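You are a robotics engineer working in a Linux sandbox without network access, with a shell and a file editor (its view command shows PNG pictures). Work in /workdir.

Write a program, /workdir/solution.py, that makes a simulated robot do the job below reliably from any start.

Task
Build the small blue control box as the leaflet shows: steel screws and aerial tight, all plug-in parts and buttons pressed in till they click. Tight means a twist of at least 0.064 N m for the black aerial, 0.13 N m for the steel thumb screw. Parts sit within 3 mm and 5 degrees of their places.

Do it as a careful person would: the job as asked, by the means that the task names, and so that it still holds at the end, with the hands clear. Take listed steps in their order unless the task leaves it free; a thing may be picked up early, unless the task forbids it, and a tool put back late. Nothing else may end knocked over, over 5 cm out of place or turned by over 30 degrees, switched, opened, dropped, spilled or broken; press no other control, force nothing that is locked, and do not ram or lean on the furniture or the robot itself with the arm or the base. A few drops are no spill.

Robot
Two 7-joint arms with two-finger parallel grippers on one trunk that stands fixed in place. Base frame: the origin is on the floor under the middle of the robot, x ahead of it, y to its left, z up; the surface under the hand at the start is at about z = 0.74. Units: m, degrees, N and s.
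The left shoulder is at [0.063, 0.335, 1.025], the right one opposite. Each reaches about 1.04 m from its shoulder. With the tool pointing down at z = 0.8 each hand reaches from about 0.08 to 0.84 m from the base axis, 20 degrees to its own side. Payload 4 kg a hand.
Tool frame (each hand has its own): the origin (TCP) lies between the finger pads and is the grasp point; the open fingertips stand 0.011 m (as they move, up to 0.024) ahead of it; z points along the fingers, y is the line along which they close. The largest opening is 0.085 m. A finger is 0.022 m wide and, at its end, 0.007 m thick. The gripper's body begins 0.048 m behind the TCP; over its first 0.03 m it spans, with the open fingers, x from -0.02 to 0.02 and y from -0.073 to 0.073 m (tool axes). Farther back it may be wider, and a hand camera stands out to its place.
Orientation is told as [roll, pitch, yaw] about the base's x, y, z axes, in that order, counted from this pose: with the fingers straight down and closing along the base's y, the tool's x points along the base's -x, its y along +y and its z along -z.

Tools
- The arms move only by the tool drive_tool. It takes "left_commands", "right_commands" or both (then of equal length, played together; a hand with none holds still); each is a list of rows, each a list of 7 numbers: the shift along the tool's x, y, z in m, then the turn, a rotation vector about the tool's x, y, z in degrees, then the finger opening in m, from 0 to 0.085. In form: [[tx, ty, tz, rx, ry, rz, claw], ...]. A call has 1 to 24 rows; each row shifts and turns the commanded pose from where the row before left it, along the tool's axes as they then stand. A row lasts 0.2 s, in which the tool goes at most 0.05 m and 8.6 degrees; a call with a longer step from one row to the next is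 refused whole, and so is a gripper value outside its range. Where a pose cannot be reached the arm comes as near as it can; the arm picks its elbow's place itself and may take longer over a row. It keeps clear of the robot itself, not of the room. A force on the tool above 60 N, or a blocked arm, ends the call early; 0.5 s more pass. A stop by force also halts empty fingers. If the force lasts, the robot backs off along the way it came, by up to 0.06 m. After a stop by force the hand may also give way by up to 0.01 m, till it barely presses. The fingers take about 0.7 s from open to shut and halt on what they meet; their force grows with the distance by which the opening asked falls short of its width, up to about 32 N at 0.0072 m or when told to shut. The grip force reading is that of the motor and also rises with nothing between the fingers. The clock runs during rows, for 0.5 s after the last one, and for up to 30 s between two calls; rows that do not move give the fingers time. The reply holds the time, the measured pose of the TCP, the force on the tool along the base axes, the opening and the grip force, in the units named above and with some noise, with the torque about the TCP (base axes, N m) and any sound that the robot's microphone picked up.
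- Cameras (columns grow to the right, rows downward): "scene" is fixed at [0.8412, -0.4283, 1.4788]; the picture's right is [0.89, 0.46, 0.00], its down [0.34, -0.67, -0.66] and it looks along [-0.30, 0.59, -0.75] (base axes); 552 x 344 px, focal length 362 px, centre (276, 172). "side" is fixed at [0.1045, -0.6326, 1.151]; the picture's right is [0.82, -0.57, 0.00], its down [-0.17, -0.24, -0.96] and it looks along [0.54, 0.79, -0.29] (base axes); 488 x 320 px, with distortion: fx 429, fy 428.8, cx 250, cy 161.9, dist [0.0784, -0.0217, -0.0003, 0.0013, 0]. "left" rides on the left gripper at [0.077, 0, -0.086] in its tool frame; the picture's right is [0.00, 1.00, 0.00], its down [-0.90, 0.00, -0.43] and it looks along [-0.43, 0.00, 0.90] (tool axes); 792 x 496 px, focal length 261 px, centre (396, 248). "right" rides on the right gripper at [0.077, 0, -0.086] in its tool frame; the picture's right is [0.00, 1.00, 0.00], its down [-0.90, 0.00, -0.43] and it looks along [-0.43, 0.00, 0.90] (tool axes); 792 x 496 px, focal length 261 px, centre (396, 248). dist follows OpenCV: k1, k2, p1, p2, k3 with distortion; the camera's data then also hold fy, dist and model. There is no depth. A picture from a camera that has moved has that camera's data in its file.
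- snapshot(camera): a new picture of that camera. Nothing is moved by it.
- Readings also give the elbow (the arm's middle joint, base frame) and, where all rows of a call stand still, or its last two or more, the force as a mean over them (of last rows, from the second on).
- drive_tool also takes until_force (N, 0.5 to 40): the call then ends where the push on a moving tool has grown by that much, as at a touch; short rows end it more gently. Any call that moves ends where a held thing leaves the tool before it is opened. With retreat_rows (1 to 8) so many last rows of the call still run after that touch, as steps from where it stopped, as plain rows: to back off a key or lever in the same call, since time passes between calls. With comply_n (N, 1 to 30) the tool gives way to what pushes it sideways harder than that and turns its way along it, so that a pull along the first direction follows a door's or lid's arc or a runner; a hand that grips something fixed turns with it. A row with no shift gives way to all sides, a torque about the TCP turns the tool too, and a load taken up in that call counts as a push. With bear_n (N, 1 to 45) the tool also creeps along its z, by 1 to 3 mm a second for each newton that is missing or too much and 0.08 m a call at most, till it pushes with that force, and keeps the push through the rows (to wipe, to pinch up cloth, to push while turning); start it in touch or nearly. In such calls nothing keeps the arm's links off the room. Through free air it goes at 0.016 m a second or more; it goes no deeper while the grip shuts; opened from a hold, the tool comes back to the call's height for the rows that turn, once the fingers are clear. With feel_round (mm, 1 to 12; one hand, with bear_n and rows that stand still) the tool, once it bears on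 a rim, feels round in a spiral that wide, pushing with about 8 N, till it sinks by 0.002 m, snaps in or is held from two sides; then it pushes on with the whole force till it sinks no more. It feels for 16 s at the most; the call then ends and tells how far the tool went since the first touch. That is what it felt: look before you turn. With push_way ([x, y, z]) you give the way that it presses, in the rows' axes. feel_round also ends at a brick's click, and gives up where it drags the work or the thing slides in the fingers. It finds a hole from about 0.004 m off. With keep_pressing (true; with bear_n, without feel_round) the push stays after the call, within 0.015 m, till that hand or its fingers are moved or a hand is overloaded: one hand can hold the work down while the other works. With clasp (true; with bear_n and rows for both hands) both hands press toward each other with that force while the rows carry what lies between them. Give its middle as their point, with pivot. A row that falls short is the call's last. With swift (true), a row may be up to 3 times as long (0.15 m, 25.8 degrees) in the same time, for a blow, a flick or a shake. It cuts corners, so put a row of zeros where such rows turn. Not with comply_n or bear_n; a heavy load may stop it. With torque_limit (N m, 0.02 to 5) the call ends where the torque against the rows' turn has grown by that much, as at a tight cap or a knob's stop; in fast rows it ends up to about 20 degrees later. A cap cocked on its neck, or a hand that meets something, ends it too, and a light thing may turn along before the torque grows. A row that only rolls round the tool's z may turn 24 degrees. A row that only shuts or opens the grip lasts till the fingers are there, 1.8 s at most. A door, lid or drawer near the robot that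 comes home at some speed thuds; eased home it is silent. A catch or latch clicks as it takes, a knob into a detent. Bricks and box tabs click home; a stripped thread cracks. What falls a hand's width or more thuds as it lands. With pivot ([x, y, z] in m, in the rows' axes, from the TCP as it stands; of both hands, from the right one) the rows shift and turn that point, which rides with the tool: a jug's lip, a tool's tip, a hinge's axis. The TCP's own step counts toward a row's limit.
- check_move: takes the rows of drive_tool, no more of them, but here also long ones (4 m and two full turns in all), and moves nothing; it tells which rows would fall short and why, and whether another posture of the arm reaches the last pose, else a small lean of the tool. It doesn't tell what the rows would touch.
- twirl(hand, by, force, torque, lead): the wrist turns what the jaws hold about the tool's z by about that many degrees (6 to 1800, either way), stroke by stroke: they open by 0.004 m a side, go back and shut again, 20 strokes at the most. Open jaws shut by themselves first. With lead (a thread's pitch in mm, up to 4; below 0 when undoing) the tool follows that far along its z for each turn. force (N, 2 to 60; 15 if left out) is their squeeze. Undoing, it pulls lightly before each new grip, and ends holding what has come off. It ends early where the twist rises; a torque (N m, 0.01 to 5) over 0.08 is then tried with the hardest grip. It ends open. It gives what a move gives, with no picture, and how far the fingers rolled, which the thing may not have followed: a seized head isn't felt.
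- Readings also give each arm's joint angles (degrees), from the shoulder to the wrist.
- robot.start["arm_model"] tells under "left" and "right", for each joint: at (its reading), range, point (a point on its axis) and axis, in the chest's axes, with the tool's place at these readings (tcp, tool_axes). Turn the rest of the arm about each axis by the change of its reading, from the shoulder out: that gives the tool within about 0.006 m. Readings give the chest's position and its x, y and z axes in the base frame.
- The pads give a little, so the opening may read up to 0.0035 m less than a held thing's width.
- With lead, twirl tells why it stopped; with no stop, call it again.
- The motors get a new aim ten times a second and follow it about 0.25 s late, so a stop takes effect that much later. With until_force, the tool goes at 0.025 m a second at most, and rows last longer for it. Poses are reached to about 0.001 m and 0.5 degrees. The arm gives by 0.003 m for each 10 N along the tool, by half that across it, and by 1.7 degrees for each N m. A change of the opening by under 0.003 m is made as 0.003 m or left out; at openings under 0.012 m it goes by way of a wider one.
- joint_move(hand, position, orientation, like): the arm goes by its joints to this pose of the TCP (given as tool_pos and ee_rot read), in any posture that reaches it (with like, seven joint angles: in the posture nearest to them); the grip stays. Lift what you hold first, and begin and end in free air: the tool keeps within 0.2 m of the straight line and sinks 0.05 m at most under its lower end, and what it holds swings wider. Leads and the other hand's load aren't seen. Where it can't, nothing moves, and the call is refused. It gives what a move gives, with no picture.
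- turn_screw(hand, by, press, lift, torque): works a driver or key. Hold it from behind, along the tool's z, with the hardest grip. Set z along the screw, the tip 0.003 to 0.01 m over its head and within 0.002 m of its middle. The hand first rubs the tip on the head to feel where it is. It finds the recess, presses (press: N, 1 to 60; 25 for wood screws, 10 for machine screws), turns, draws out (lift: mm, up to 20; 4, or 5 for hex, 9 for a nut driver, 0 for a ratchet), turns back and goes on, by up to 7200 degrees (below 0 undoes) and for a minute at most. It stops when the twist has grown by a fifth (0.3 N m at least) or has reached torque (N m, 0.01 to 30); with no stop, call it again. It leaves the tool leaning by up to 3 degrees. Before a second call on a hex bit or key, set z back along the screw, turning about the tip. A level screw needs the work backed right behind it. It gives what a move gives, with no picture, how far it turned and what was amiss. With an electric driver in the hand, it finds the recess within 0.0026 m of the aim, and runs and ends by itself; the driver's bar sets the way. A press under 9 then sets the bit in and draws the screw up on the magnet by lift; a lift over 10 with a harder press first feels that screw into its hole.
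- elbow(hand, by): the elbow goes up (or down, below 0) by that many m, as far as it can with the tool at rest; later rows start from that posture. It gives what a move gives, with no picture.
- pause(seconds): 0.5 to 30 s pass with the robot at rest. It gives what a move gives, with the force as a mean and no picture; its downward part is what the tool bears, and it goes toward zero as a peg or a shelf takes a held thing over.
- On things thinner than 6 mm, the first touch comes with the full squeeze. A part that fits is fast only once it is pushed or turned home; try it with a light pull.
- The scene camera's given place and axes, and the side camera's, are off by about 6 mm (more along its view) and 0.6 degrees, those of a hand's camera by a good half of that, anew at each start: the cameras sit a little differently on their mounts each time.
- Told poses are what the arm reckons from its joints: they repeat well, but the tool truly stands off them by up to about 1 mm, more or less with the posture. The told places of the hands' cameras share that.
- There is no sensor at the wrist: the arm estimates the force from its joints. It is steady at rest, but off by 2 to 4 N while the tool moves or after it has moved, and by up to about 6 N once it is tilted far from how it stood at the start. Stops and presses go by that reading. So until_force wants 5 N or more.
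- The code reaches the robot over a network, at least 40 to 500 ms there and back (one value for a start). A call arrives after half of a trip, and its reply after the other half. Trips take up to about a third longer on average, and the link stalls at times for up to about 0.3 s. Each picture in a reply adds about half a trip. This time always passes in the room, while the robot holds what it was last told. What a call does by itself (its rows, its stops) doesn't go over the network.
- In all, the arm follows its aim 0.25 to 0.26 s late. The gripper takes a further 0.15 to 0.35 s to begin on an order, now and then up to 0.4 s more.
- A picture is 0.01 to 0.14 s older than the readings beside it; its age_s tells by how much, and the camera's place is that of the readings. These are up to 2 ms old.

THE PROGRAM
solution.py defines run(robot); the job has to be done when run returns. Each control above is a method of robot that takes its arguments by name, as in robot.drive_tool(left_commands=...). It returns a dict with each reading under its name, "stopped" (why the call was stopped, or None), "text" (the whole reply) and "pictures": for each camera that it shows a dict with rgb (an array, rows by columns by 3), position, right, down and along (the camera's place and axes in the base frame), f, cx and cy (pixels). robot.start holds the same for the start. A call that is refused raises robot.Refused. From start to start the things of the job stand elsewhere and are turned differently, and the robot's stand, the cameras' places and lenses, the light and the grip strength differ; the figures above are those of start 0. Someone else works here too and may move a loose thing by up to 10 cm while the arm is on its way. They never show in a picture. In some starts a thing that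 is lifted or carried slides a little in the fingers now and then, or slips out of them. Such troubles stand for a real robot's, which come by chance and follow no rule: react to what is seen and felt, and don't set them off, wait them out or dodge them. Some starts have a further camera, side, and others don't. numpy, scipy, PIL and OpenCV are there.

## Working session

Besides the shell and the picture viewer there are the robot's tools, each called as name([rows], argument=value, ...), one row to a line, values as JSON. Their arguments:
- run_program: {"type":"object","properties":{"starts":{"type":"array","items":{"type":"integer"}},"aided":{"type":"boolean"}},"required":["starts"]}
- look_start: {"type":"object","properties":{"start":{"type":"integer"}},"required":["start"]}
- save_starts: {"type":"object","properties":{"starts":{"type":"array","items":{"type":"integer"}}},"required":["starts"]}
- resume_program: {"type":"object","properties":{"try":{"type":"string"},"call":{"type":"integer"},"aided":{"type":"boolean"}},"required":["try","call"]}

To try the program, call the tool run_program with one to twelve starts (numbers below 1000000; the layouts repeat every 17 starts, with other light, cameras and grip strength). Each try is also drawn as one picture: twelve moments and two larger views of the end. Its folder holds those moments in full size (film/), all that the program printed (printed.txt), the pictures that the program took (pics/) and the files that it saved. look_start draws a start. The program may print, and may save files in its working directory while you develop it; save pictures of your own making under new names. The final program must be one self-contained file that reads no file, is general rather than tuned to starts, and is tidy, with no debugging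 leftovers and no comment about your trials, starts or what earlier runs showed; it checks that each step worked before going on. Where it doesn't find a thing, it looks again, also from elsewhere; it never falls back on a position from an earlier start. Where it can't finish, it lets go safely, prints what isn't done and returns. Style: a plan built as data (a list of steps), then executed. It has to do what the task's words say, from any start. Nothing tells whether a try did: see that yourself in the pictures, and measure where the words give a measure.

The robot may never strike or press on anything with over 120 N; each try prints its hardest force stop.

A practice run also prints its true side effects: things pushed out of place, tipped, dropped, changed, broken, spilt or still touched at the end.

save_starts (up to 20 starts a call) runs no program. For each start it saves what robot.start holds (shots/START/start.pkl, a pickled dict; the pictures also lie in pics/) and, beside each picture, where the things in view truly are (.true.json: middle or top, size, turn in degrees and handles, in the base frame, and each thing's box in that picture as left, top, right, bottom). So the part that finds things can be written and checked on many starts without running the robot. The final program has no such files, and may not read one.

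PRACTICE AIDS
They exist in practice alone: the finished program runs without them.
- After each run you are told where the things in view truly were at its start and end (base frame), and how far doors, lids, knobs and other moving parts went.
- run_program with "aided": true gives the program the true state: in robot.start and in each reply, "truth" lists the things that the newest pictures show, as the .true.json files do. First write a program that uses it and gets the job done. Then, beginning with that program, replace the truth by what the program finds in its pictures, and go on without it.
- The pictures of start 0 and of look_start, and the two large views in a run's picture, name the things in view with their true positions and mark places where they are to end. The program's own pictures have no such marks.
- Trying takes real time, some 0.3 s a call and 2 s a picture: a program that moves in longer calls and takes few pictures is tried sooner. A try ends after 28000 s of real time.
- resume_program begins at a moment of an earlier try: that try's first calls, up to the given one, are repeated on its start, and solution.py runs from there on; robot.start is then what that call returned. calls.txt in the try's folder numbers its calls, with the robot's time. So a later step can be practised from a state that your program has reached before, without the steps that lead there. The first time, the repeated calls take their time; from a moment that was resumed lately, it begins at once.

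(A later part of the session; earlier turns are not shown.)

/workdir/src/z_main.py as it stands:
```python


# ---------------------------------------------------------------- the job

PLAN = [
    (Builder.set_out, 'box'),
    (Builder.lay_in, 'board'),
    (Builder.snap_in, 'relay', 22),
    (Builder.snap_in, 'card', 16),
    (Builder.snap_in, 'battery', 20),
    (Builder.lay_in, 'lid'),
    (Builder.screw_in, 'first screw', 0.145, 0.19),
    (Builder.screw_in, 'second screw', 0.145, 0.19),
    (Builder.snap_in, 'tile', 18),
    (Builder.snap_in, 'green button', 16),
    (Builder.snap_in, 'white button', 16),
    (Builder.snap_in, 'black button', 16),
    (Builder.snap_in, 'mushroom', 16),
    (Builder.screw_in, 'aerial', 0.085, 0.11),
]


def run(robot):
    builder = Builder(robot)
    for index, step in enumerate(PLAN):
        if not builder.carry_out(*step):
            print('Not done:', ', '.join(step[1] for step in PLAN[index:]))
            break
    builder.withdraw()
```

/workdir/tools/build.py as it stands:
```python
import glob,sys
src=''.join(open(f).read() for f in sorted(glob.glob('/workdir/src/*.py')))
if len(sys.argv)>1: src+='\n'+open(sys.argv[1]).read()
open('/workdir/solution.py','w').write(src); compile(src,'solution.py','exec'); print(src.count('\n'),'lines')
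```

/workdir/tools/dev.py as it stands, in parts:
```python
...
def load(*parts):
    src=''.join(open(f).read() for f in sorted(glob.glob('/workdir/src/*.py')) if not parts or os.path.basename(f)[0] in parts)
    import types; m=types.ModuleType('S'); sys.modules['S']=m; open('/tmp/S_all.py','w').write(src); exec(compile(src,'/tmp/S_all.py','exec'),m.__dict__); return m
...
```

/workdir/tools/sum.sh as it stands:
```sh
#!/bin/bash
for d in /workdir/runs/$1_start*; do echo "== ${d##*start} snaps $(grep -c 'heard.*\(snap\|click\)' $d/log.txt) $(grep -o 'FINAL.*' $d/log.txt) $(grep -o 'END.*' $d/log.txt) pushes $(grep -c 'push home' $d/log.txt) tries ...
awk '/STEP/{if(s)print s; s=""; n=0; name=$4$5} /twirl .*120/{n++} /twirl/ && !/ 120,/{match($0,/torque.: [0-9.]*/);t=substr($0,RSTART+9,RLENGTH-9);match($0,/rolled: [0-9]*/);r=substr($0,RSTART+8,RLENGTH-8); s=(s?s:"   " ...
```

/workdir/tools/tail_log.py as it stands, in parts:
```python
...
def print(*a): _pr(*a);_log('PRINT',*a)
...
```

```bash
cd /workdir && sed -i "s/'tile', 18)/'tile', 24)/" src/p_job.py src/z_main.py && grep -n "'tile', 24" src/*.py && python3 tools/build.py tools/tail_log.py
```

```text
src/z_main.py:14:    (Builder.snap_in, 'tile', 24),
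1950 lines
```

run_program(starts=[48,50,54,56,59,62,64,66], aided=true)

```text
start 48: the program ran to its end; ended at 1837 s after 763 calls; force stops 0; side effects: none; picture: runs/038_start48/film.png
truly, at the start (base frame, m): blue control box middle [0.643, 0.198, 0.762], turned 176.0 degrees; circuit board middle [0.369, 0.211, 0.75], turned 161.0 degrees; blue box lid middle [0.72, -0.118, 0.756], turned 98.0 degrees; orange relay middle [0.529, 0.381, 0.753], turned 73.0 degrees; radio card middle [0.714, 0.412, 0.759], turned -120.0 degrees; battery pack middle [0.493, 0.132, 0.754], turned -130.0 degrees; steel thumb screw middle [0.806, 0.303, 0.752], turned -64.0 degrees; steel thumb screw middle [0.589, 0.448, 0.752], turned 129.0 degrees; marker tile middle [0.452, 0.042, 0.747], turned 82.0 degrees; green run button middle [0.494, -0.003, 0.747], turned -105.0 degrees; white home button middle [0.624, 0.068, 0.747], turned -114.0 degrees; black grip button middle [0.522, -0.118, 0.747], turned 102.0 degrees; red stop mushroom middle [0.593, 0.011, 0.754], turned 117.0 degrees; black aerial middle [0.708, 0.319, 0.791], turned -120.0 degrees; brass pinion middle [0.575, -0.245, 0.75], turned -90.0 degrees; toothed jaw middle [0.651, -0.257, 0.773], turned -85.0 degrees
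truly, at the end (base frame, m): blue control box middle [0.635, 0.205, 0.762], turned 174.0 degrees; circuit board middle [0.619, 0.211, 0.762], turned 174.0 degrees; blue box lid middle [0.635, 0.206, 0.794], turned 174.0 degrees; orange relay middle [0.595, 0.221, 0.77], turned -6.0 degrees; battery pack middle [0.686, 0.194, 0.76], turned 174.0 degrees; steel thumb screw middle [0.708, 0.242, 0.79], turned -97.0 degrees; steel thumb screw middle [0.561, 0.169, 0.79], turned 94.0 degrees; marker tile middle [0.596, 0.194, 0.796], turned 174.0 degrees; green run button middle [0.67, 0.23, 0.8], turned -82.0 degrees; white home button middle [0.626, 0.235, 0.8], turned -105.0 degrees; black grip button middle [0.582, 0.239, 0.8], turned 142.0 degrees; red stop mushroom middle [0.637, 0.187, 0.816], turned 126.0 degrees; black aerial middle [0.691, 0.164, 0.829], turned -135.0 degrees; board rest middle [0.456, 0.203, 0.746], turned -92.0 degrees; marker plate middle [0.545, -0.402, 0.774], turned -90.0 degrees; marker plate holder middle [0.545, -0.402, 0.747], turned -90.0 degrees
first screw: the lid is not where it was
second screw: the lid is not where it was

start 50: the program ran to its end; ended at 2079 s after 863 calls; force stops 0; side effects: none; picture: runs/038_start50/film.png
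truly, at the start (base frame, m): blue control box middle [0.604, 0.07, 0.762], turned -86.0 degrees; circuit board middle [0.469, 0.081, 0.75], turned -116.0 degrees; blue box lid middle [0.685, -0.21, 0.756], turned -85.0 degrees; orange relay middle [0.466, 0.26, 0.753], turned 137.0 degrees; radio card middle [0.686, 0.291, 0.759], turned -84.0 degrees; battery pack middle [0.565, 0.288, 0.754], turned 106.0 degrees; steel thumb screw middle [0.788, 0.308, 0.752], turned 47.0 degrees; steel thumb screw middle [0.669, -0.053, 0.752], turned -168.0 degrees; marker tile middle [0.473, -0.004, 0.747], turned -67.0 degrees; green run button middle [0.723, 0.115, 0.747], turned -110.0 degrees; white home button middle [0.52, -0.091, 0.747], turned -60.0 degrees; black grip button middle [0.581, -0.162, 0.747], turned 22.0 degrees; red stop mushroom middle [0.513, -0.221, 0.754], turned 167.0 degrees; black aerial middle [0.737, 0.212, 0.791], turned -84.0 degrees; board rest middle [0.53, 0.225, 0.746], turned -90.0 degrees; small parts holder middle [0.709, 0.265, 0.751], turned -84.0 degrees
truly, at the end (base frame, m): blue control box middle [0.592, 0.073, 0.762], turned -96.0 degrees; circuit board middle [0.586, 0.058, 0.762], turned -96.0 degrees; blue box lid middle [0.592, 0.073, 0.794], turned -96.0 degrees; orange relay middle [0.576, 0.034, 0.77], turned 85.0 degrees; radio card middle [0.612, 0.059, 0.77], turned -96.0 degrees; battery pack middle [0.603, 0.124, 0.76], turned 84.0 degrees; steel thumb screw middle [0.628, 0.0, 0.79], turned -21.0 degrees; steel thumb screw middle [0.555, 0.147, 0.79], turned -174.0 degrees; marker tile middle [0.604, 0.034, 0.796], turned -96.0 degrees; green run button middle [0.568, 0.108, 0.8], turned -116.0 degrees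; white home button middle [0.563, 0.064, 0.8], turned -52.0 degrees; black grip button middle [0.558, 0.02, 0.8], turned 46.0 degrees; red stop mushroom middle [0.61, 0.075, 0.816], turned -169.0 degrees; black aerial middle [0.634, 0.129, 0.829], turned -87.0 degrees; marker plate middle [0.495, -0.502, 0.774], turned -90.0 degrees; gripper motor middle [0.525, -0.42, 0.764], turned -82.0 degrees
battery: the battery slipped out of the fingers
first screw: the lid is not where it was
first screw: the fingers did not close on the first screw

start 54: the program ran to its end; ended at 1512 s after 635 calls; force stops 0; side effects: none; picture: runs/038_start54/film.png
truly, at the start (base frame, m): blue control box middle [0.684, 0.019, 0.762], turned 176.0 degrees; circuit board middle [0.406, 0.214, 0.75], turned -94.0 degrees; blue box lid middle [0.495, -0.195, 0.756], turned -6.0 degrees; orange relay middle [0.537, 0.037, 0.753], turned -31.0 degrees; radio card middle [0.645, 0.283, 0.759], turned -116.0 degrees; battery pack middle [0.468, 0.318, 0.754], turned -136.0 degrees; steel thumb screw middle [0.739, 0.368, 0.752], turned 24.0 degrees; steel thumb screw middle [0.477, 0.107, 0.752], turned 180.0 degrees; marker tile middle [0.483, -0.037, 0.747], turned -103.0 degrees; green run button middle [0.496, -0.095, 0.747], turned -97.0 degrees; white home button middle [0.413, 0.031, 0.747], turned 11.0 degrees; black grip button middle [0.674, 0.119, 0.747], turned 94.0 degrees; red stop mushroom middle [0.661, -0.113, 0.754], turned -84.0 degrees; black aerial middle [0.647, 0.19, 0.791], turned -116.0 degrees; board rest middle [0.53, 0.225, 0.746], turned -90.0 degrees; small parts holder middle [0.651, 0.249, 0.751], turned -116.0 degrees
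truly, at the end (base frame, m): blue control box middle [0.649, 0.014, 0.762], turned -95.0 degrees; circuit board middle [0.644, -0.001, 0.762], turned -95.0 degrees; blue box lid middle [0.649, 0.014, 0.794], turned -95.0 degrees; orange relay middle [0.634, -0.025, 0.77], turned -95.0 degrees; battery pack middle [0.659, 0.066, 0.76], turned -95.0 degrees; steel thumb screw middle [0.687, -0.058, 0.79], turned -70.0 degrees; steel thumb screw middle [0.61, 0.087, 0.79], turned 146.0 degrees; marker tile middle [0.662, -0.024, 0.796], turned -95.0 degrees; green run button middle [0.623, 0.049, 0.8], turned -71.0 degrees; white home button middle [0.62, 0.005, 0.8], turned 21.0 degrees; black grip button middle [0.616, -0.039, 0.8], turned 90.0 degrees; red stop mushroom middle [0.667, 0.017, 0.816], turned -74.0 degrees; black aerial middle [0.689, 0.071, 0.829], turned -119.0 degrees; marker plate middle [0.495, -0.502, 0.774], turned -90.0 degrees; gripper motor middle [0.525, -0.42, 0.764], turned -82.0 degrees; brass pinion middle [0.525, -0.345, 0.75], turned -90.0 degrees

start 56: the program ran to its end; ended at 1898 s after 799 calls; force stops 0; side effects: none; picture: runs/038_start56/film.png
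truly, at the start (base frame, m): blue control box middle [0.675, 0.02, 0.762], turned -81.0 degrees; circuit board middle [0.452, -0.043, 0.75], turned -124.0 degrees; blue box lid middle [0.645, -0.189, 0.756], turned -69.0 degrees; orange relay middle [0.463, 0.08, 0.753], turned 127.0 degrees; radio card middle [0.742, 0.263, 0.759], turned -85.0 degrees; battery pack middle [0.571, 0.151, 0.754], turned -26.0 degrees; steel thumb screw middle [0.648, 0.293, 0.752], turned 84.0 degrees; steel thumb screw middle [0.477, 0.231, 0.752], turned -30.0 degrees; marker tile middle [0.792, 0.028, 0.747], turned -39.0 degrees; green run button middle [0.509, -0.015, 0.747], turned -178.0 degrees; white home button middle [0.651, 0.147, 0.747], turned 5.0 degrees; black grip button middle [0.513, -0.279, 0.747], turned -91.0 degrees; red stop mushroom middle [0.786, -0.061, 0.754], turned -41.0 degrees; black aerial middle [0.791, 0.184, 0.791], turned -85.0 degrees; board rest middle [0.58, 0.225, 0.746], turned -90.0 degrees; brass pinion middle [0.575, -0.345, 0.75], turned -90.0 degrees
truly, at the end (base frame, m): blue control box middle [0.633, 0.015, 0.762], turned -95.0 degrees; circuit board middle [0.628, -0.001, 0.762], turned -95.0 degrees; blue box lid middle [0.633, 0.014, 0.794], turned -95.0 degrees; orange relay middle [0.618, -0.025, 0.77], turned 85.0 degrees; radio card middle [0.653, 0.0, 0.769], turned -95.0 degrees; battery pack middle [0.644, 0.066, 0.76], turned -95.0 degrees; steel thumb screw middle [0.596, 0.087, 0.79], turned 23.0 degrees; steel thumb screw middle [0.67, -0.058, 0.79], turned -140.0 degrees; marker tile middle [0.646, -0.024, 0.796], turned -95.0 degrees; green run button middle [0.608, 0.049, 0.8], turned -169.0 degrees;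 white home button middle [0.604, 0.005, 0.8], turned -1.0 degrees; black grip button middle [0.6, -0.039, 0.8], turned -66.0 degrees; red stop mushroom middle [0.652, 0.016, 0.816], turned -32.0 degrees; black aerial middle [0.675, 0.07, 0.829], turned -85.0 degrees; marker plate middle [0.545, -0.502, 0.774], turned -90.0 degrees; gripper motor middle [0.575, -0.42, 0.764], turned -82.0 degrees
box: the box slipped out of the fingers
lid: the lid slipped out of the fingers
lid: the lid slipped out of the fingers

start 59: the program ran to its end; ended at 3202 s after 1353 calls; force stops 0; side effects: none; picture: runs/038_start59/film.png
truly, at the start (base frame, m): blue control box middle [0.661, 0.06, 0.762], turned 91.0 degrees; circuit board middle [0.484, 0.294, 0.759], turned 28.0 degrees; blue box lid middle [0.692, -0.139, 0.756], turned -93.0 degrees; orange relay middle [0.582, 0.355, 0.753], turned 21.0 degrees; radio card middle [0.676, 0.301, 0.759], turned -93.0 degrees; battery pack middle [0.381, 0.248, 0.754], turned -43.0 degrees; steel thumb screw middle [0.51, 0.153, 0.752], turned 104.0 degrees; steel thumb screw middle [0.541, 0.045, 0.752], turned -10.0 degrees; marker tile middle [0.554, -0.115, 0.747], turned -119.0 degrees; green run button middle [0.549, -0.205, 0.747], turned 131.0 degrees; white home button middle [0.524, -0.041, 0.747], turned 3.0 degrees; black grip button middle [0.382, 0.001, 0.747], turned -179.0 degrees; red stop mushroom middle [0.434, -0.082, 0.754], turned -118.0 degrees; black aerial middle [0.715, 0.216, 0.791], turned -93.0 degrees; board rest middle [0.51, 0.245, 0.746], turned -100.0 degrees; small parts holder middle [0.695, 0.272, 0.751], turned -93.0 degrees
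truly, at the end (base frame, m): blue control box middle [0.639, 0.064, 0.762], turned 64.0 degrees; circuit board middle [0.65, 0.077, 0.762], turned 63.0 degrees; blue box lid middle [0.639, 0.064, 0.794], turned 64.0 degrees; orange relay middle [0.668, 0.096, 0.77], turned 64.0 degrees; radio card middle [0.626, 0.085, 0.769], turned -116.0 degrees; battery pack middle [0.611, 0.02, 0.76], turned -116.0 degrees; steel thumb screw middle [0.63, 0.145, 0.79], turned 49.0 degrees; steel thumb screw middle [0.648, -0.017, 0.79], turned -50.0 degrees; marker tile middle [0.641, 0.104, 0.796], turned 63.0 degrees; green run button middle [0.65, 0.023, 0.8], turned 150.0 degrees; white home button middle [0.67, 0.062, 0.8], turned 22.0 degrees; black grip button middle [0.689, 0.102, 0.8], turned -145.0 degrees; red stop mushroom middle [0.621, 0.068, 0.816], turned -124.0 degrees; black aerial middle [0.58, 0.026, 0.829], turned -116.0 degrees; marker plate middle [0.495, -0.502, 0.774], turned -90.0 degrees; gripper motor middle [0.525, -0.42, 0.764], turned -82.0 degrees
lid: the lid does not sit in its place
lid: the lid does not sit in its place
lid: the lid does not sit in its place
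lid: the lid does not sit in its place
lid: the lid does not sit in its place
second screw: the lid is not where it was
mushroom: the mushroom slipped out of the fingers

start 62: the program ran to its end; ended at 1765 s after 717 calls; force stops 0; side effects: none; picture: runs/038_start62/film.png
truly, at the start (base frame, m): blue control box middle [0.571, 0.07, 0.762], turned 40.0 degrees; circuit board middle [0.547, 0.23, 0.762], turned -82.0 degrees; blue box lid middle [0.66, -0.162, 0.756], turned -74.0 degrees; orange relay middle [0.358, 0.101, 0.753], turned -134.0 degrees; radio card middle [0.705, 0.268, 0.759], turned -89.0 degrees; battery pack middle [0.866, 0.296, 0.754], turned -95.0 degrees; steel thumb screw middle [0.581, 0.347, 0.752], turned 88.0 degrees; steel thumb screw middle [0.703, 0.079, 0.752], turned 53.0 degrees; marker tile middle [0.472, -0.103, 0.747], turned 81.0 degrees; green run button middle [0.416, -0.118, 0.747], turned -59.0 degrees; white home button middle [0.429, 0.065, 0.747], turned 171.0 degrees; black grip button middle [0.716, -0.009, 0.747], turned 142.0 degrees; red stop mushroom middle [0.382, 0.033, 0.754], turned 88.0 degrees; black aerial middle [0.748, 0.186, 0.791], turned -89.0 degrees; board rest middle [0.547, 0.23, 0.746], turned -82.0 degrees; brass pinion middle [0.525, -0.345, 0.75], turned -90.0 degrees
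truly, at the end (base frame, m): blue control box middle [0.559, 0.085, 0.762], turned 35.0 degrees; circuit board middle [0.574, 0.092, 0.762], turned 35.0 degrees; blue box lid middle [0.558, 0.085, 0.794], turned 35.0 degrees; orange relay middle [0.599, 0.099, 0.77], turned -145.0 degrees; steel thumb screw middle [0.528, 0.009, 0.79], turned 20.0 degrees; steel thumb screw middle [0.59, 0.161, 0.79], turned -46.0 degrees; marker tile middle [0.579, 0.12, 0.796], turned 35.0 degrees; green run button middle [0.548, 0.044, 0.8], turned -54.0 degrees; white home button middle [0.584, 0.069, 0.8], turned 161.0 degrees; black grip button middle [0.62, 0.095, 0.8], turned 147.0 degrees; red stop mushroom middle [0.545, 0.098, 0.816], turned 108.0 degrees; black aerial middle [0.489, 0.08, 0.829], turned -110.0 degrees; marker plate middle [0.495, -0.502, 0.774], turned -90.0 degrees; gripper motor middle [0.525, -0.42, 0.764], turned -82.0 degrees; brass pinion middle [0.525, -0.345, 0.75], turned -90.0 degrees; marker plate holder middle [0.495, -0.502, 0.747], turned -90.0 degrees
second screw: the lid is not where it was

start 64: the program ran to its end; ended at 1474 s after 623 calls; force stops 0; side effects: none; picture: runs/038_start64/film.png
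truly, at the start (base frame, m): blue control box middle [0.635, 0.056, 0.762], turned 172.0 degrees; circuit board middle [0.591, 0.283, 0.758], turned -166.0 degrees; blue box lid middle [0.643, -0.121, 0.756], turned -45.0 degrees; orange relay middle [0.405, 0.178, 0.753], turned -94.0 degrees; radio card middle [0.68, 0.283, 0.759], turned -90.0 degrees; battery pack middle [0.504, 0.088, 0.754], turned 142.0 degrees; steel thumb screw middle [0.757, 0.321, 0.752], turned 162.0 degrees; steel thumb screw middle [0.786, 0.263, 0.752], turned 136.0 degrees; marker tile middle [0.51, -0.114, 0.747], turned 131.0 degrees; green run button middle [0.561, -0.268, 0.747], turned 147.0 degrees; white home button middle [0.465, -0.04, 0.747], turned 127.0 degrees; black grip button middle [0.514, -0.223, 0.747], turned -80.0 degrees; red stop mushroom middle [0.404, 0.079, 0.754], turned -118.0 degrees; black aerial middle [0.722, 0.2, 0.791], turned -90.0 degrees; board rest middle [0.533, 0.286, 0.746], turned -104.0 degrees; brass pinion middle [0.525, -0.345, 0.75], turned -90.0 degrees
truly, at the end (base frame, m): blue control box middle [0.625, 0.07, 0.762], turned 29.0 degrees; circuit board middle [0.641, 0.074, 0.762], turned 29.0 degrees; blue box lid middle [0.625, 0.07, 0.794], turned 29.0 degrees; orange relay middle [0.667, 0.079, 0.77], turned -151.0 degrees; radio card middle [0.626, 0.094, 0.769], turned -151.0 degrees; battery pack middle [0.577, 0.05, 0.76], turned -151.0 degrees; steel thumb screw middle [0.586, -0.002, 0.79], turned 103.0 degrees; steel thumb screw middle [0.665, 0.141, 0.79], turned 134.0 degrees; marker tile middle [0.65, 0.101, 0.796], turned 29.0 degrees; green run button middle [0.61, 0.03, 0.8], turned 176.0 degrees; white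 home button middle [0.649, 0.051, 0.8], turned 141.0 degrees; black grip button middle [0.688, 0.072, 0.8], turned -51.0 degrees; red stop mushroom middle [0.613, 0.084, 0.816], turned -104.0 degrees; black aerial middle [0.555, 0.073, 0.829], turned -101.0 degrees; gripper motor middle [0.525, -0.42, 0.764], turned -82.0 degrees; brass pinion middle [0.525, -0.345, 0.75], turned -90.0 degrees

start 66: the program ran to its end; ended at 3550 s after 1325 calls; force stops 0; side effects: none; picture: runs/038_start66/film.png
truly, at the start (base frame, m): blue control box middle [0.711, 0.1, 0.762], turned -4.0 degrees; circuit board middle [0.457, 0.223, 0.75], turned 12.0 degrees; blue box lid middle [0.745, -0.087, 0.756], turned -107.0 degrees; orange relay middle [0.465, 0.066, 0.753], turned 153.0 degrees; radio card middle [0.74, 0.309, 0.759], turned -93.0 degrees; battery pack middle [0.667, 0.341, 0.754], turned 86.0 degrees; steel thumb screw middle [0.766, 0.424, 0.752], turned -125.0 degrees; steel thumb screw middle [0.632, 0.383, 0.752], turned 46.0 degrees; marker tile middle [0.681, 0.207, 0.747], turned -44.0 degrees; green run button middle [0.473, 0.133, 0.747], turned -126.0 degrees; white home button middle [0.448, -0.145, 0.747], turned 90.0 degrees; black grip button middle [0.567, -0.127, 0.747], turned 13.0 degrees; red stop mushroom middle [0.561, -0.074, 0.754], turned 90.0 degrees; black aerial middle [0.777, 0.223, 0.791], turned -93.0 degrees; board rest middle [0.58, 0.275, 0.746], turned -90.0 degrees; small parts holder middle [0.758, 0.28, 0.751], turned -93.0 degrees
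truly, at the end (base frame, m): blue control box middle [0.662, 0.085, 0.766], turned 58.0 degrees; circuit board middle [0.674, 0.096, 0.765], turned 58.0 degrees; blue box lid middle [0.672, -0.087, 0.756], turned -108.0 degrees; orange relay middle [0.465, 0.066, 0.753], turned 153.0 degrees; radio card middle [0.74, 0.309, 0.759], turned -93.0 degrees; battery pack middle [0.667, 0.341, 0.754], turned 86.0 degrees; steel thumb screw middle [0.766, 0.424, 0.752], turned -125.0 degrees; steel thumb screw middle [0.632, 0.383, 0.752], turned 46.0 degrees; marker tile middle [0.681, 0.207, 0.747], turned -44.0 degrees; green run button middle [0.473, 0.133, 0.747], turned -126.0 degrees; white home button middle [0.448, -0.145, 0.747], turned 90.0 degrees; black grip button middle [0.567, -0.127, 0.747], turned 13.0 degrees; red stop mushroom middle [0.561, -0.074, 0.754], turned 90.0 degrees; black aerial middle [0.777, 0.223, 0.791], turned -93.0 degrees; marker plate middle [0.545, -0.452, 0.774], turned -90.0 degrees; gripper motor middle [0.575, -0.37, 0.764], turned -82.0 degrees
board: the board does not sit in its place
board: the board does not sit in its place
board: the box is not where it was
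board: the board does not sit in its place
board: the box is not where it was
board: the board slipped out of the fingers
board: the board does not sit in its place
board: the box is not where it was
board: the board does not sit in its place
board: the board does not sit in its place
board: the board does not sit in its place
board: the board does not sit in its place
Not done: board, relay, card, battery, lid, first screw, second screw, tile, green button, white button, black button, mushroom, aerial
```

```bash
cd /workdir; tools/sum.sh 038; sed -n "1,/does not sit/p" runs/038_start66/log.txt | grep -v until_force | cut -c1-140 | head -50
```

```text
== 48 snaps 8 FINAL off: [] END real 1915 cpu 167 pushes 0 tries 13 refused 0 grip force 23
   firstscrew 18x 0.145/12! 0.19/1! [T] 1x 0.145/1! 0.19/2!;   secondscrew 18x 0.145/17! 0.19/30 [T] 1x 0.145/1! 0.19/1!;   aerial 9x 0.085/2! 0.11/12!;
== 50 snaps 8 FINAL off: [] END real 2230 cpu 249 pushes 0 tries 14 refused 0 grip force 37
   firstscrew 19x 0.145/11! 0.19/1! [T] [T] 1x 0.145/1! 0.19/2!;   secondscrew 18x 0.145/11! 0.19/2!;   aerial 9x 0.085/2! 0.11/2!;
== 54 snaps 8 FINAL off: [] END real 1595 cpu 87 pushes 0 tries 13 refused 0 grip force 30
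   firstscrew 19x 0.145/12! 0.19/2!;   secondscrew 18x 0.145/11! 0.19/2!;   aerial 9x 0.085/2! 0.11/2!;
== 56 snaps 8 FINAL off: [] END real 1993 cpu 261 pushes 0 tries 13 refused 0 grip force 35
   firstscrew 19x 0.145/12! 0.19/2!;   secondscrew 18x 0.145/12! 0.19/2!;   aerial 9x 0.085/2! 0.11/2!;
== 59 snaps 8 FINAL off: [] END real 3520 cpu 656 pushes 0 tries 34 refused 0 grip force 28
   firstscrew 18x 0.145/12! 0.19/2!;   secondscrew 19x 0.145/21! 0.19/2! [T] 1x 0.145/0! 0.19/1!;   aerial 9x 0.085/1! 0.11/2!;
== 62 snaps 8 FINAL off: ['card ?'] END real 1786 cpu 130 pushes 0 tries 13 refused 0 grip force 28
   firstscrew 18x 0.145/12! 0.19/2!;   secondscrew 19x 0.145/12! 0.19/2! [T] 1x 0.145/2! 0.19/2!;   aerial 9x 0.085/2! 0.11/2!;
== 64 snaps 8 FINAL off: [] END real 1578 cpu 82 pushes 0 tries 13 refused 0 grip force 24
   firstscrew 18x 0.145/12! 0.19/1!;   secondscrew 18x 0.145/12! 0.19/1!;   aerial 9x 0.085/2! 0.11/2!;
== 66 snaps 0 FINAL off: ['lid(172.3 -37.0 -166.0 0.0)', 'board(0.5 2.0 0.0 3.0)', 'battery(299.3 -5.0 28.0 0.0)', 'relay(233.8 -16.0 -85.0 0.0)', 'mushroom(185.1 -61.0 0.0 0.0)', 'card(220.6 -9.0 29.0 0.0)', 'aerial(245.5 -36.0 0.0 0.0)', 'tile(83.2 -47.0 -102.0 0.0)', 'green button(215.5 -51.0 0.0 0.0)', 'white button(332.2 -51.0 0.0 0.0)', 'black button(286.2 -51.0 0.0 0.0)', 'second screw(381.1 -37.0 0.0 0.0)', 'first screw(218.1 -37.0 0.0 0.0)'] END real 3357 cpu 838 pushes 0 tries 54 refused 0 grip force 28

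[0 0] STEP box
[40 74] stock: missing []
[40 74]  take box left w 3 lean 0 at (711 100 762) cost 4.9
[44 115]   measure box 0.72 err(-0.2 0.6 0.0 -0.1) tilt 0
[51 129]   gap 2.9 force 25
[51 129]   put at (668 84 740) tilt 0
[54 135]   load (-0.1 -0.1 -0.0) (-0.0 0.0 0.2) gap 2.9 0.67 err(-0.5 -0.2 1.8 0.1) tilt 1
[57 145]   let go, height 4.7
[62 152]   measure box 0.51 err(0.3 0.9 1.0 -0.2) tilt 3
[62 152] STEP board
[62 152]  take board left w 20 lean 0 at (457 224 751) cost 3.8
[65 160]   measure board 0.65 err(-0.0 0.5 0.8 0.3) tilt 0
[72 173]   gap 20.0 force 28
[75 179]   load (0.1 0.1 0.0) (0.0 -0.0 0.4) gap 20.0 0.62 err(0.2 0.9 1.9 -0.1) tilt 1
[75 179]   measure box 0.51 err(-1.2 0.4 1.0 -1.4) tilt 3
[79 185]   load (0.1 0.1 0.0) (0.0 -0.0 0.4) gap 20.0 0.57 err(0.7 0.3 2.2 0.6) tilt 1
[79 185]   measure box 0.39 err(-1.6 0.7 1.0 -1.6) tilt 3
[82 193]   tried (0.0 0.0) height 4.7 clicked False
[85 196]   load (0.1 0.1 0.0) (0.0 -0.0 0.4) gap 20.0 0.51 err(-0.1 0.4 3.3 0.6) tilt 2
[85 196]   measure box 0.37 err(1.5 -0.3 1.0 0.4) tilt 3
[88 204]   tried (0.0 0.0) height 4.8 clicked False
[91 207]   load (0.1 0.1 0.0) (0.0 -0.0 0.4) gap 20.0 0.52 err(-0.3 1.2 3.6 0.1) tilt 3
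[91 207]   measure box 0.35 err(0.1 -1.7 1.0 0.8) tilt 3
[94 215]   tried (1.3 0.0) height 11.5 clicked False
[97 217]   load (0.1 0.1 0.0) (0.0 -0.0 0.4) gap 20.0 0.52 err(0.3 0.6 3.9 0.6) tilt 3
[97 217]   measure box 0.37 err(1.4 0.1 1.0 0.3) tilt 3
[100 226]   tried (-1.3 0.0) height 4.4 clicked False
[103 228]   load (0.1 0.1 0.0) (0.0 -0.0 0.4) gap 20.0 0.52 err(0.5 1.5 2.4 0.6) tilt 3
[103 228]   measure box 0.38 err(1.3 0.4 1.0 0.2) tilt 3
[106 237]   tried (0.7 1.1) height 4.5 clicked False
[109 239]   load (0.1 0.1 0.0) (0.0 -0.0 0.4) gap 20.0 0.51 err(0.6 1.3 3.2 0.8) tilt 3
[109 239]   measure box 0.36 err(0.3 -3.0 1.0 1.5) tilt 3
[112 247]   tried (-0.7 -1.1) height 11.8 clicked False
[115 249]   load (0.1 0.1 0.0) (0.0 -0.0 0.4) gap 20.0 0.51 err(0.3 0.9 3.5 0.6) tilt 3
[115 249]   measure box 0.35 err(1.4 0.5 1.0 0.6) tilt 3
[118 258]   tried (-0.6 1.1) height 4.7 clicked False
[121 260]   load (0.1 0.1 0.0) (0.0 -0.0 0.4) gap 20.0 0.51 err(0.1 1.1 3.8 0.3) tilt 3
[121 260]   measure box 0.35 err(0.9 -1.2 1.0 1.0) tilt 3
[124 268]   tried (0.6 -1.1) height 11.7 clicked False
[127 270]   load (0.1 0.1 0.0) (0.0 -0.0 0.4) gap 20.0 0.51 err(0.5 0.6 3.8 0.8) tilt 3
[127 270]   measure box 0.38 err(1.7 0.5 1.0 0.8) tilt 3
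[130 279]   tried (-1.3 0.0) height 4.7 clicked False
[130 279]   let go, height 4.7
[135 286]   measure box 0.40 err(0.9 1.4 1.0 0.7) tilt 3
[135 286]  hunt board
[147 330]   near (681 95 762) 0.47 ('(680 94 766)', 'tilt 3', 'err(0.1 -0.4 0.5 0.4) tilt 3')
[147 330] TROUBLE in confirm the board does not sit in its place score 0.62
```

View /workdir/runs/038_start66/film.png

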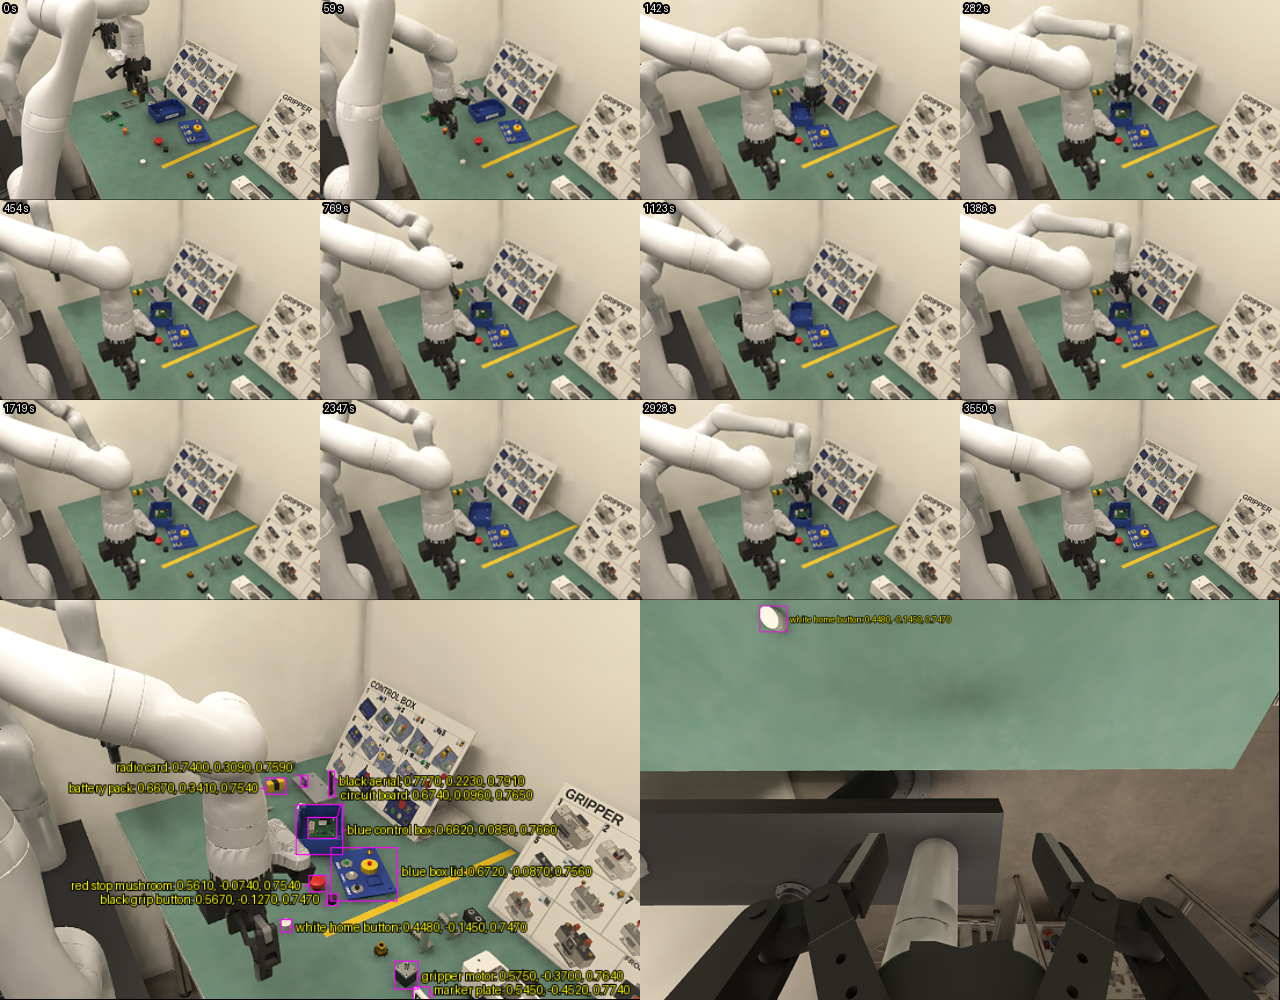

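```bash
cd /workdir && python3 - <<'E'
import pickle,glob
for f in sorted(glob.glob('runs/038_start66/v0[3-6]*.pkl'))[:9]:
    d=pickle.load(open(f,'rb'));print(f[-16:],[x['centre'][:2] for x in d['truth'] if 'lid' in x['name']],end=' ')
E
echo; grep -h -A8 "put at" runs/03[678]*/log.txt | grep "let go" | cut -c1-40 | tr '\n' ' '; echo; sed -n "/STEP lid/,/STEP first/p" runs/038_start59/log.txt | grep -v -e until_force -e PRINT -e hunt | cut -c1-125 | awk '/tried/{t=t" "$(NF-2);next} /load/{if(l++%9)next} /measure box/{if(m++%9)next} {if(t)print "   tried",t;t="";print}' | head -64
```

```text
v031_survey1.pkl [[0.745, -0.087]] v034_survey1.pkl [[0.745, -0.087]] v037_survey1.pkl [[0.745, -0.087]] v040_survey1.pkl [[0.745, -0.087]] t66/v044_box.pkl [[0.745, -0.087]] t66/v062_box.pkl [[0.672, -0.087]] 6/v065_board.pkl [[0.672, -0.087]] 
[133 235]   let go, height -0.0 [132 223]   let go, height 0.5 [56 113]   let go, height 0.2 [56 117]   let go, height 0.4 [56 103]   let go, height 0.4 [56 104]   let go, height 0.6 [193 355]   let go, height -1.0 [56 118]   let go, height -0.1 [56 114]   let go, height 0.7 [133 253]   let go, height 0.4 [56 118]   let go, height -0.1 [57 145]   let go, height 4.7 [369 957]   let go, height 0.7 [567 1505]   let go, height 0.8 [875 2303]   let go, height 1.0 
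[157 270] STEP lid
[157 270]  take lid right w 38 lean 0 at (692 -140 756) cost 7.1
[161 283]   measure lid 0.70 err(0.0 0.3 0.0 0.4) tilt 0
[168 294]   gap 37.5 force 28
[171 304]   load (-0.2 -0.1 0.0) (-0.0 -0.0 -0.3) gap 37.5 0.58 err(-0.2 0.4 -0.1 -0.2) tilt 0
[171 304]   measure box 0.60 err(0.5 -0.1 0.0 -0.3) tilt 0
   tried  0.1
[177 313]   let go, height 0.1
[196 361]   near (656 59 794) 0.44 ('(657 59 794)', 'tilt 0', 'err(0.6 -0.4 0.8 -0.1) tilt 0')
[196 361] TROUBLE in confirm the lid does not sit in its place score 0.64
[236 443] stock: missing ['lid', 'black button']
[249 496]   near (657 59 794) 0.43 ('(657 59 794)', 'tilt 0', 'err(0.7 -0.4 0.8 -0.1) tilt 0')
[249 496]  take lid right w 38 lean 0 at (657 59 794) cost 4.8
[253 542]   measure lid 0.67 err(0.5 0.2 0.8 0.3) tilt 0
[260 553]   gap 37.5 force 29
   tried  5.6 6.7 6.8 6.4
[297 599]   load (-0.0 -0.0 -0.0) (-0.0 -0.0 0.3) gap 37.5 0.46 err(0.3 -0.4 1.5 0.4) tilt 0
   tried  5.6 4.5 5.1 6.7 1.9
[324 639]   let go, height 1.8
[342 684]   near (655 56 794) 0.44 ('(654 53 794)', 'tilt 0', 'err(-0.1 0.0 0.8 0.2) tilt 0')
[342 684] TROUBLE in confirm the lid does not sit in its place score 0.68
[382 766] stock: missing ['lid']
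[395 820]   near (654 53 794) 0.44 ('(654 53 794)', 'tilt 0', 'err(-0.2 0.1 0.8 0.2) tilt 0')
[395 820]  take lid right w 38 lean 0 at (654 53 794) cost 5.7
[399 865]   measure lid 0.67 err(-0.3 0.8 0.8 0.6) tilt 0
[406 876]   gap 37.5 force 29
   tried  1.2
[422 896]   let go, height 1.2
[440 943]   near (656 60 794) 0.44 ('(656 59 794)', 'tilt 0', 'err(0.7 -0.5 0.9 0.1) tilt 0')
[440 943] TROUBLE in confirm the lid does not sit in its place score 0.67
[480 1025] stock: missing ['lid']
[493 1079]   near (656 59 794) 0.44 ('(656 59 794)', 'tilt 0', 'err(0.7 -0.8 0.8 0.1) tilt 0')
[493 1079]  take lid right w 38 lean 0 at (656 59 794) cost 6.2
[497 1124]   measure lid 0.67 err(0.8 -0.6 0.8 0.4) tilt 0
[504 1134]   gap 38.0 force 29
[507 1138]   load (0.6 -0.3 -0.0) (0.0 -0.0 0.4) gap 38.0 0.56 err(0.0 0.0 0.7 0.8) tilt 0
   tried  4.3 6.4 6.6 4.2 4.5 3.9
[553 1198]   load (0.6 -0.3 -0.0) (0.0 -0.0 0.4) gap 38.0 0.42 err(0.6 0.2 4.7 0.5) tilt 2
   tried  4.2 6.4 2.0
[568 1220]   let go, height 1.9
[586 1266]   near (655 56 794) 0.43 ('(653 54 794)', 'tilt 0', 'err(0.4 -0.5 0.8 0.2) tilt 0')
[586 1266] TROUBLE in confirm the lid does not sit in its place score 0.66
[626 1348] stock: missing ['lid', 'black button']
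[639 1401]   near (653 54 794) 0.44 ('(653 54 794)', 'tilt 0', 'err(0.3 -0.3 0.8 0.2) tilt 0')
[639 1401]  take lid right w 38 lean 0 at (653 54 794) cost 12.4
[643 1447]   measure lid 0.67 err(0.1 -0.1 0.8 0.6) tilt 0
[650 1457]   gap 37.5 force 29
   tried  0.6
[667 1479]   let go, height 0.6
[685 1525]   near (655 60 794) 0.44 ('(656 60 794)', 'tilt 0', 'err(0.0 -1.0 0.7 0.0) tilt 0')
[685 1525] TROUBLE in confirm the lid does not sit in its place score 0.68
[725 1608] stock: missing ['lid']
[738 1660]   near (656 60 794) 0.44 ('(656 60 794)', 'tilt 0', 'err(-0.0 -0.7 0.9 0.0) tilt 0')
[738 1660]  take lid left w 38 lean 0 at (656 60 794) cost 14.5
[741 1696]   measure lid 0.77 err(0.1 -0.9 0.9 0.1) tilt 0
[748 1707]   gap 38.0 force 29
[758 1717]   load (0.4 0.0 0.0) (0.0 0.0 -0.3) gap 38.0 0.69 err(-0.0 -0.1 1.0 -0.1) tilt 0
   tried  0.8
[761 1723]   let go, height 0.8
[766 1728]   confirm 0.77 (0.1 -0.1 0.6) err(0.9 -1.0 0.0 0.1) tilt 0
[766 1728] STEP first screw
```

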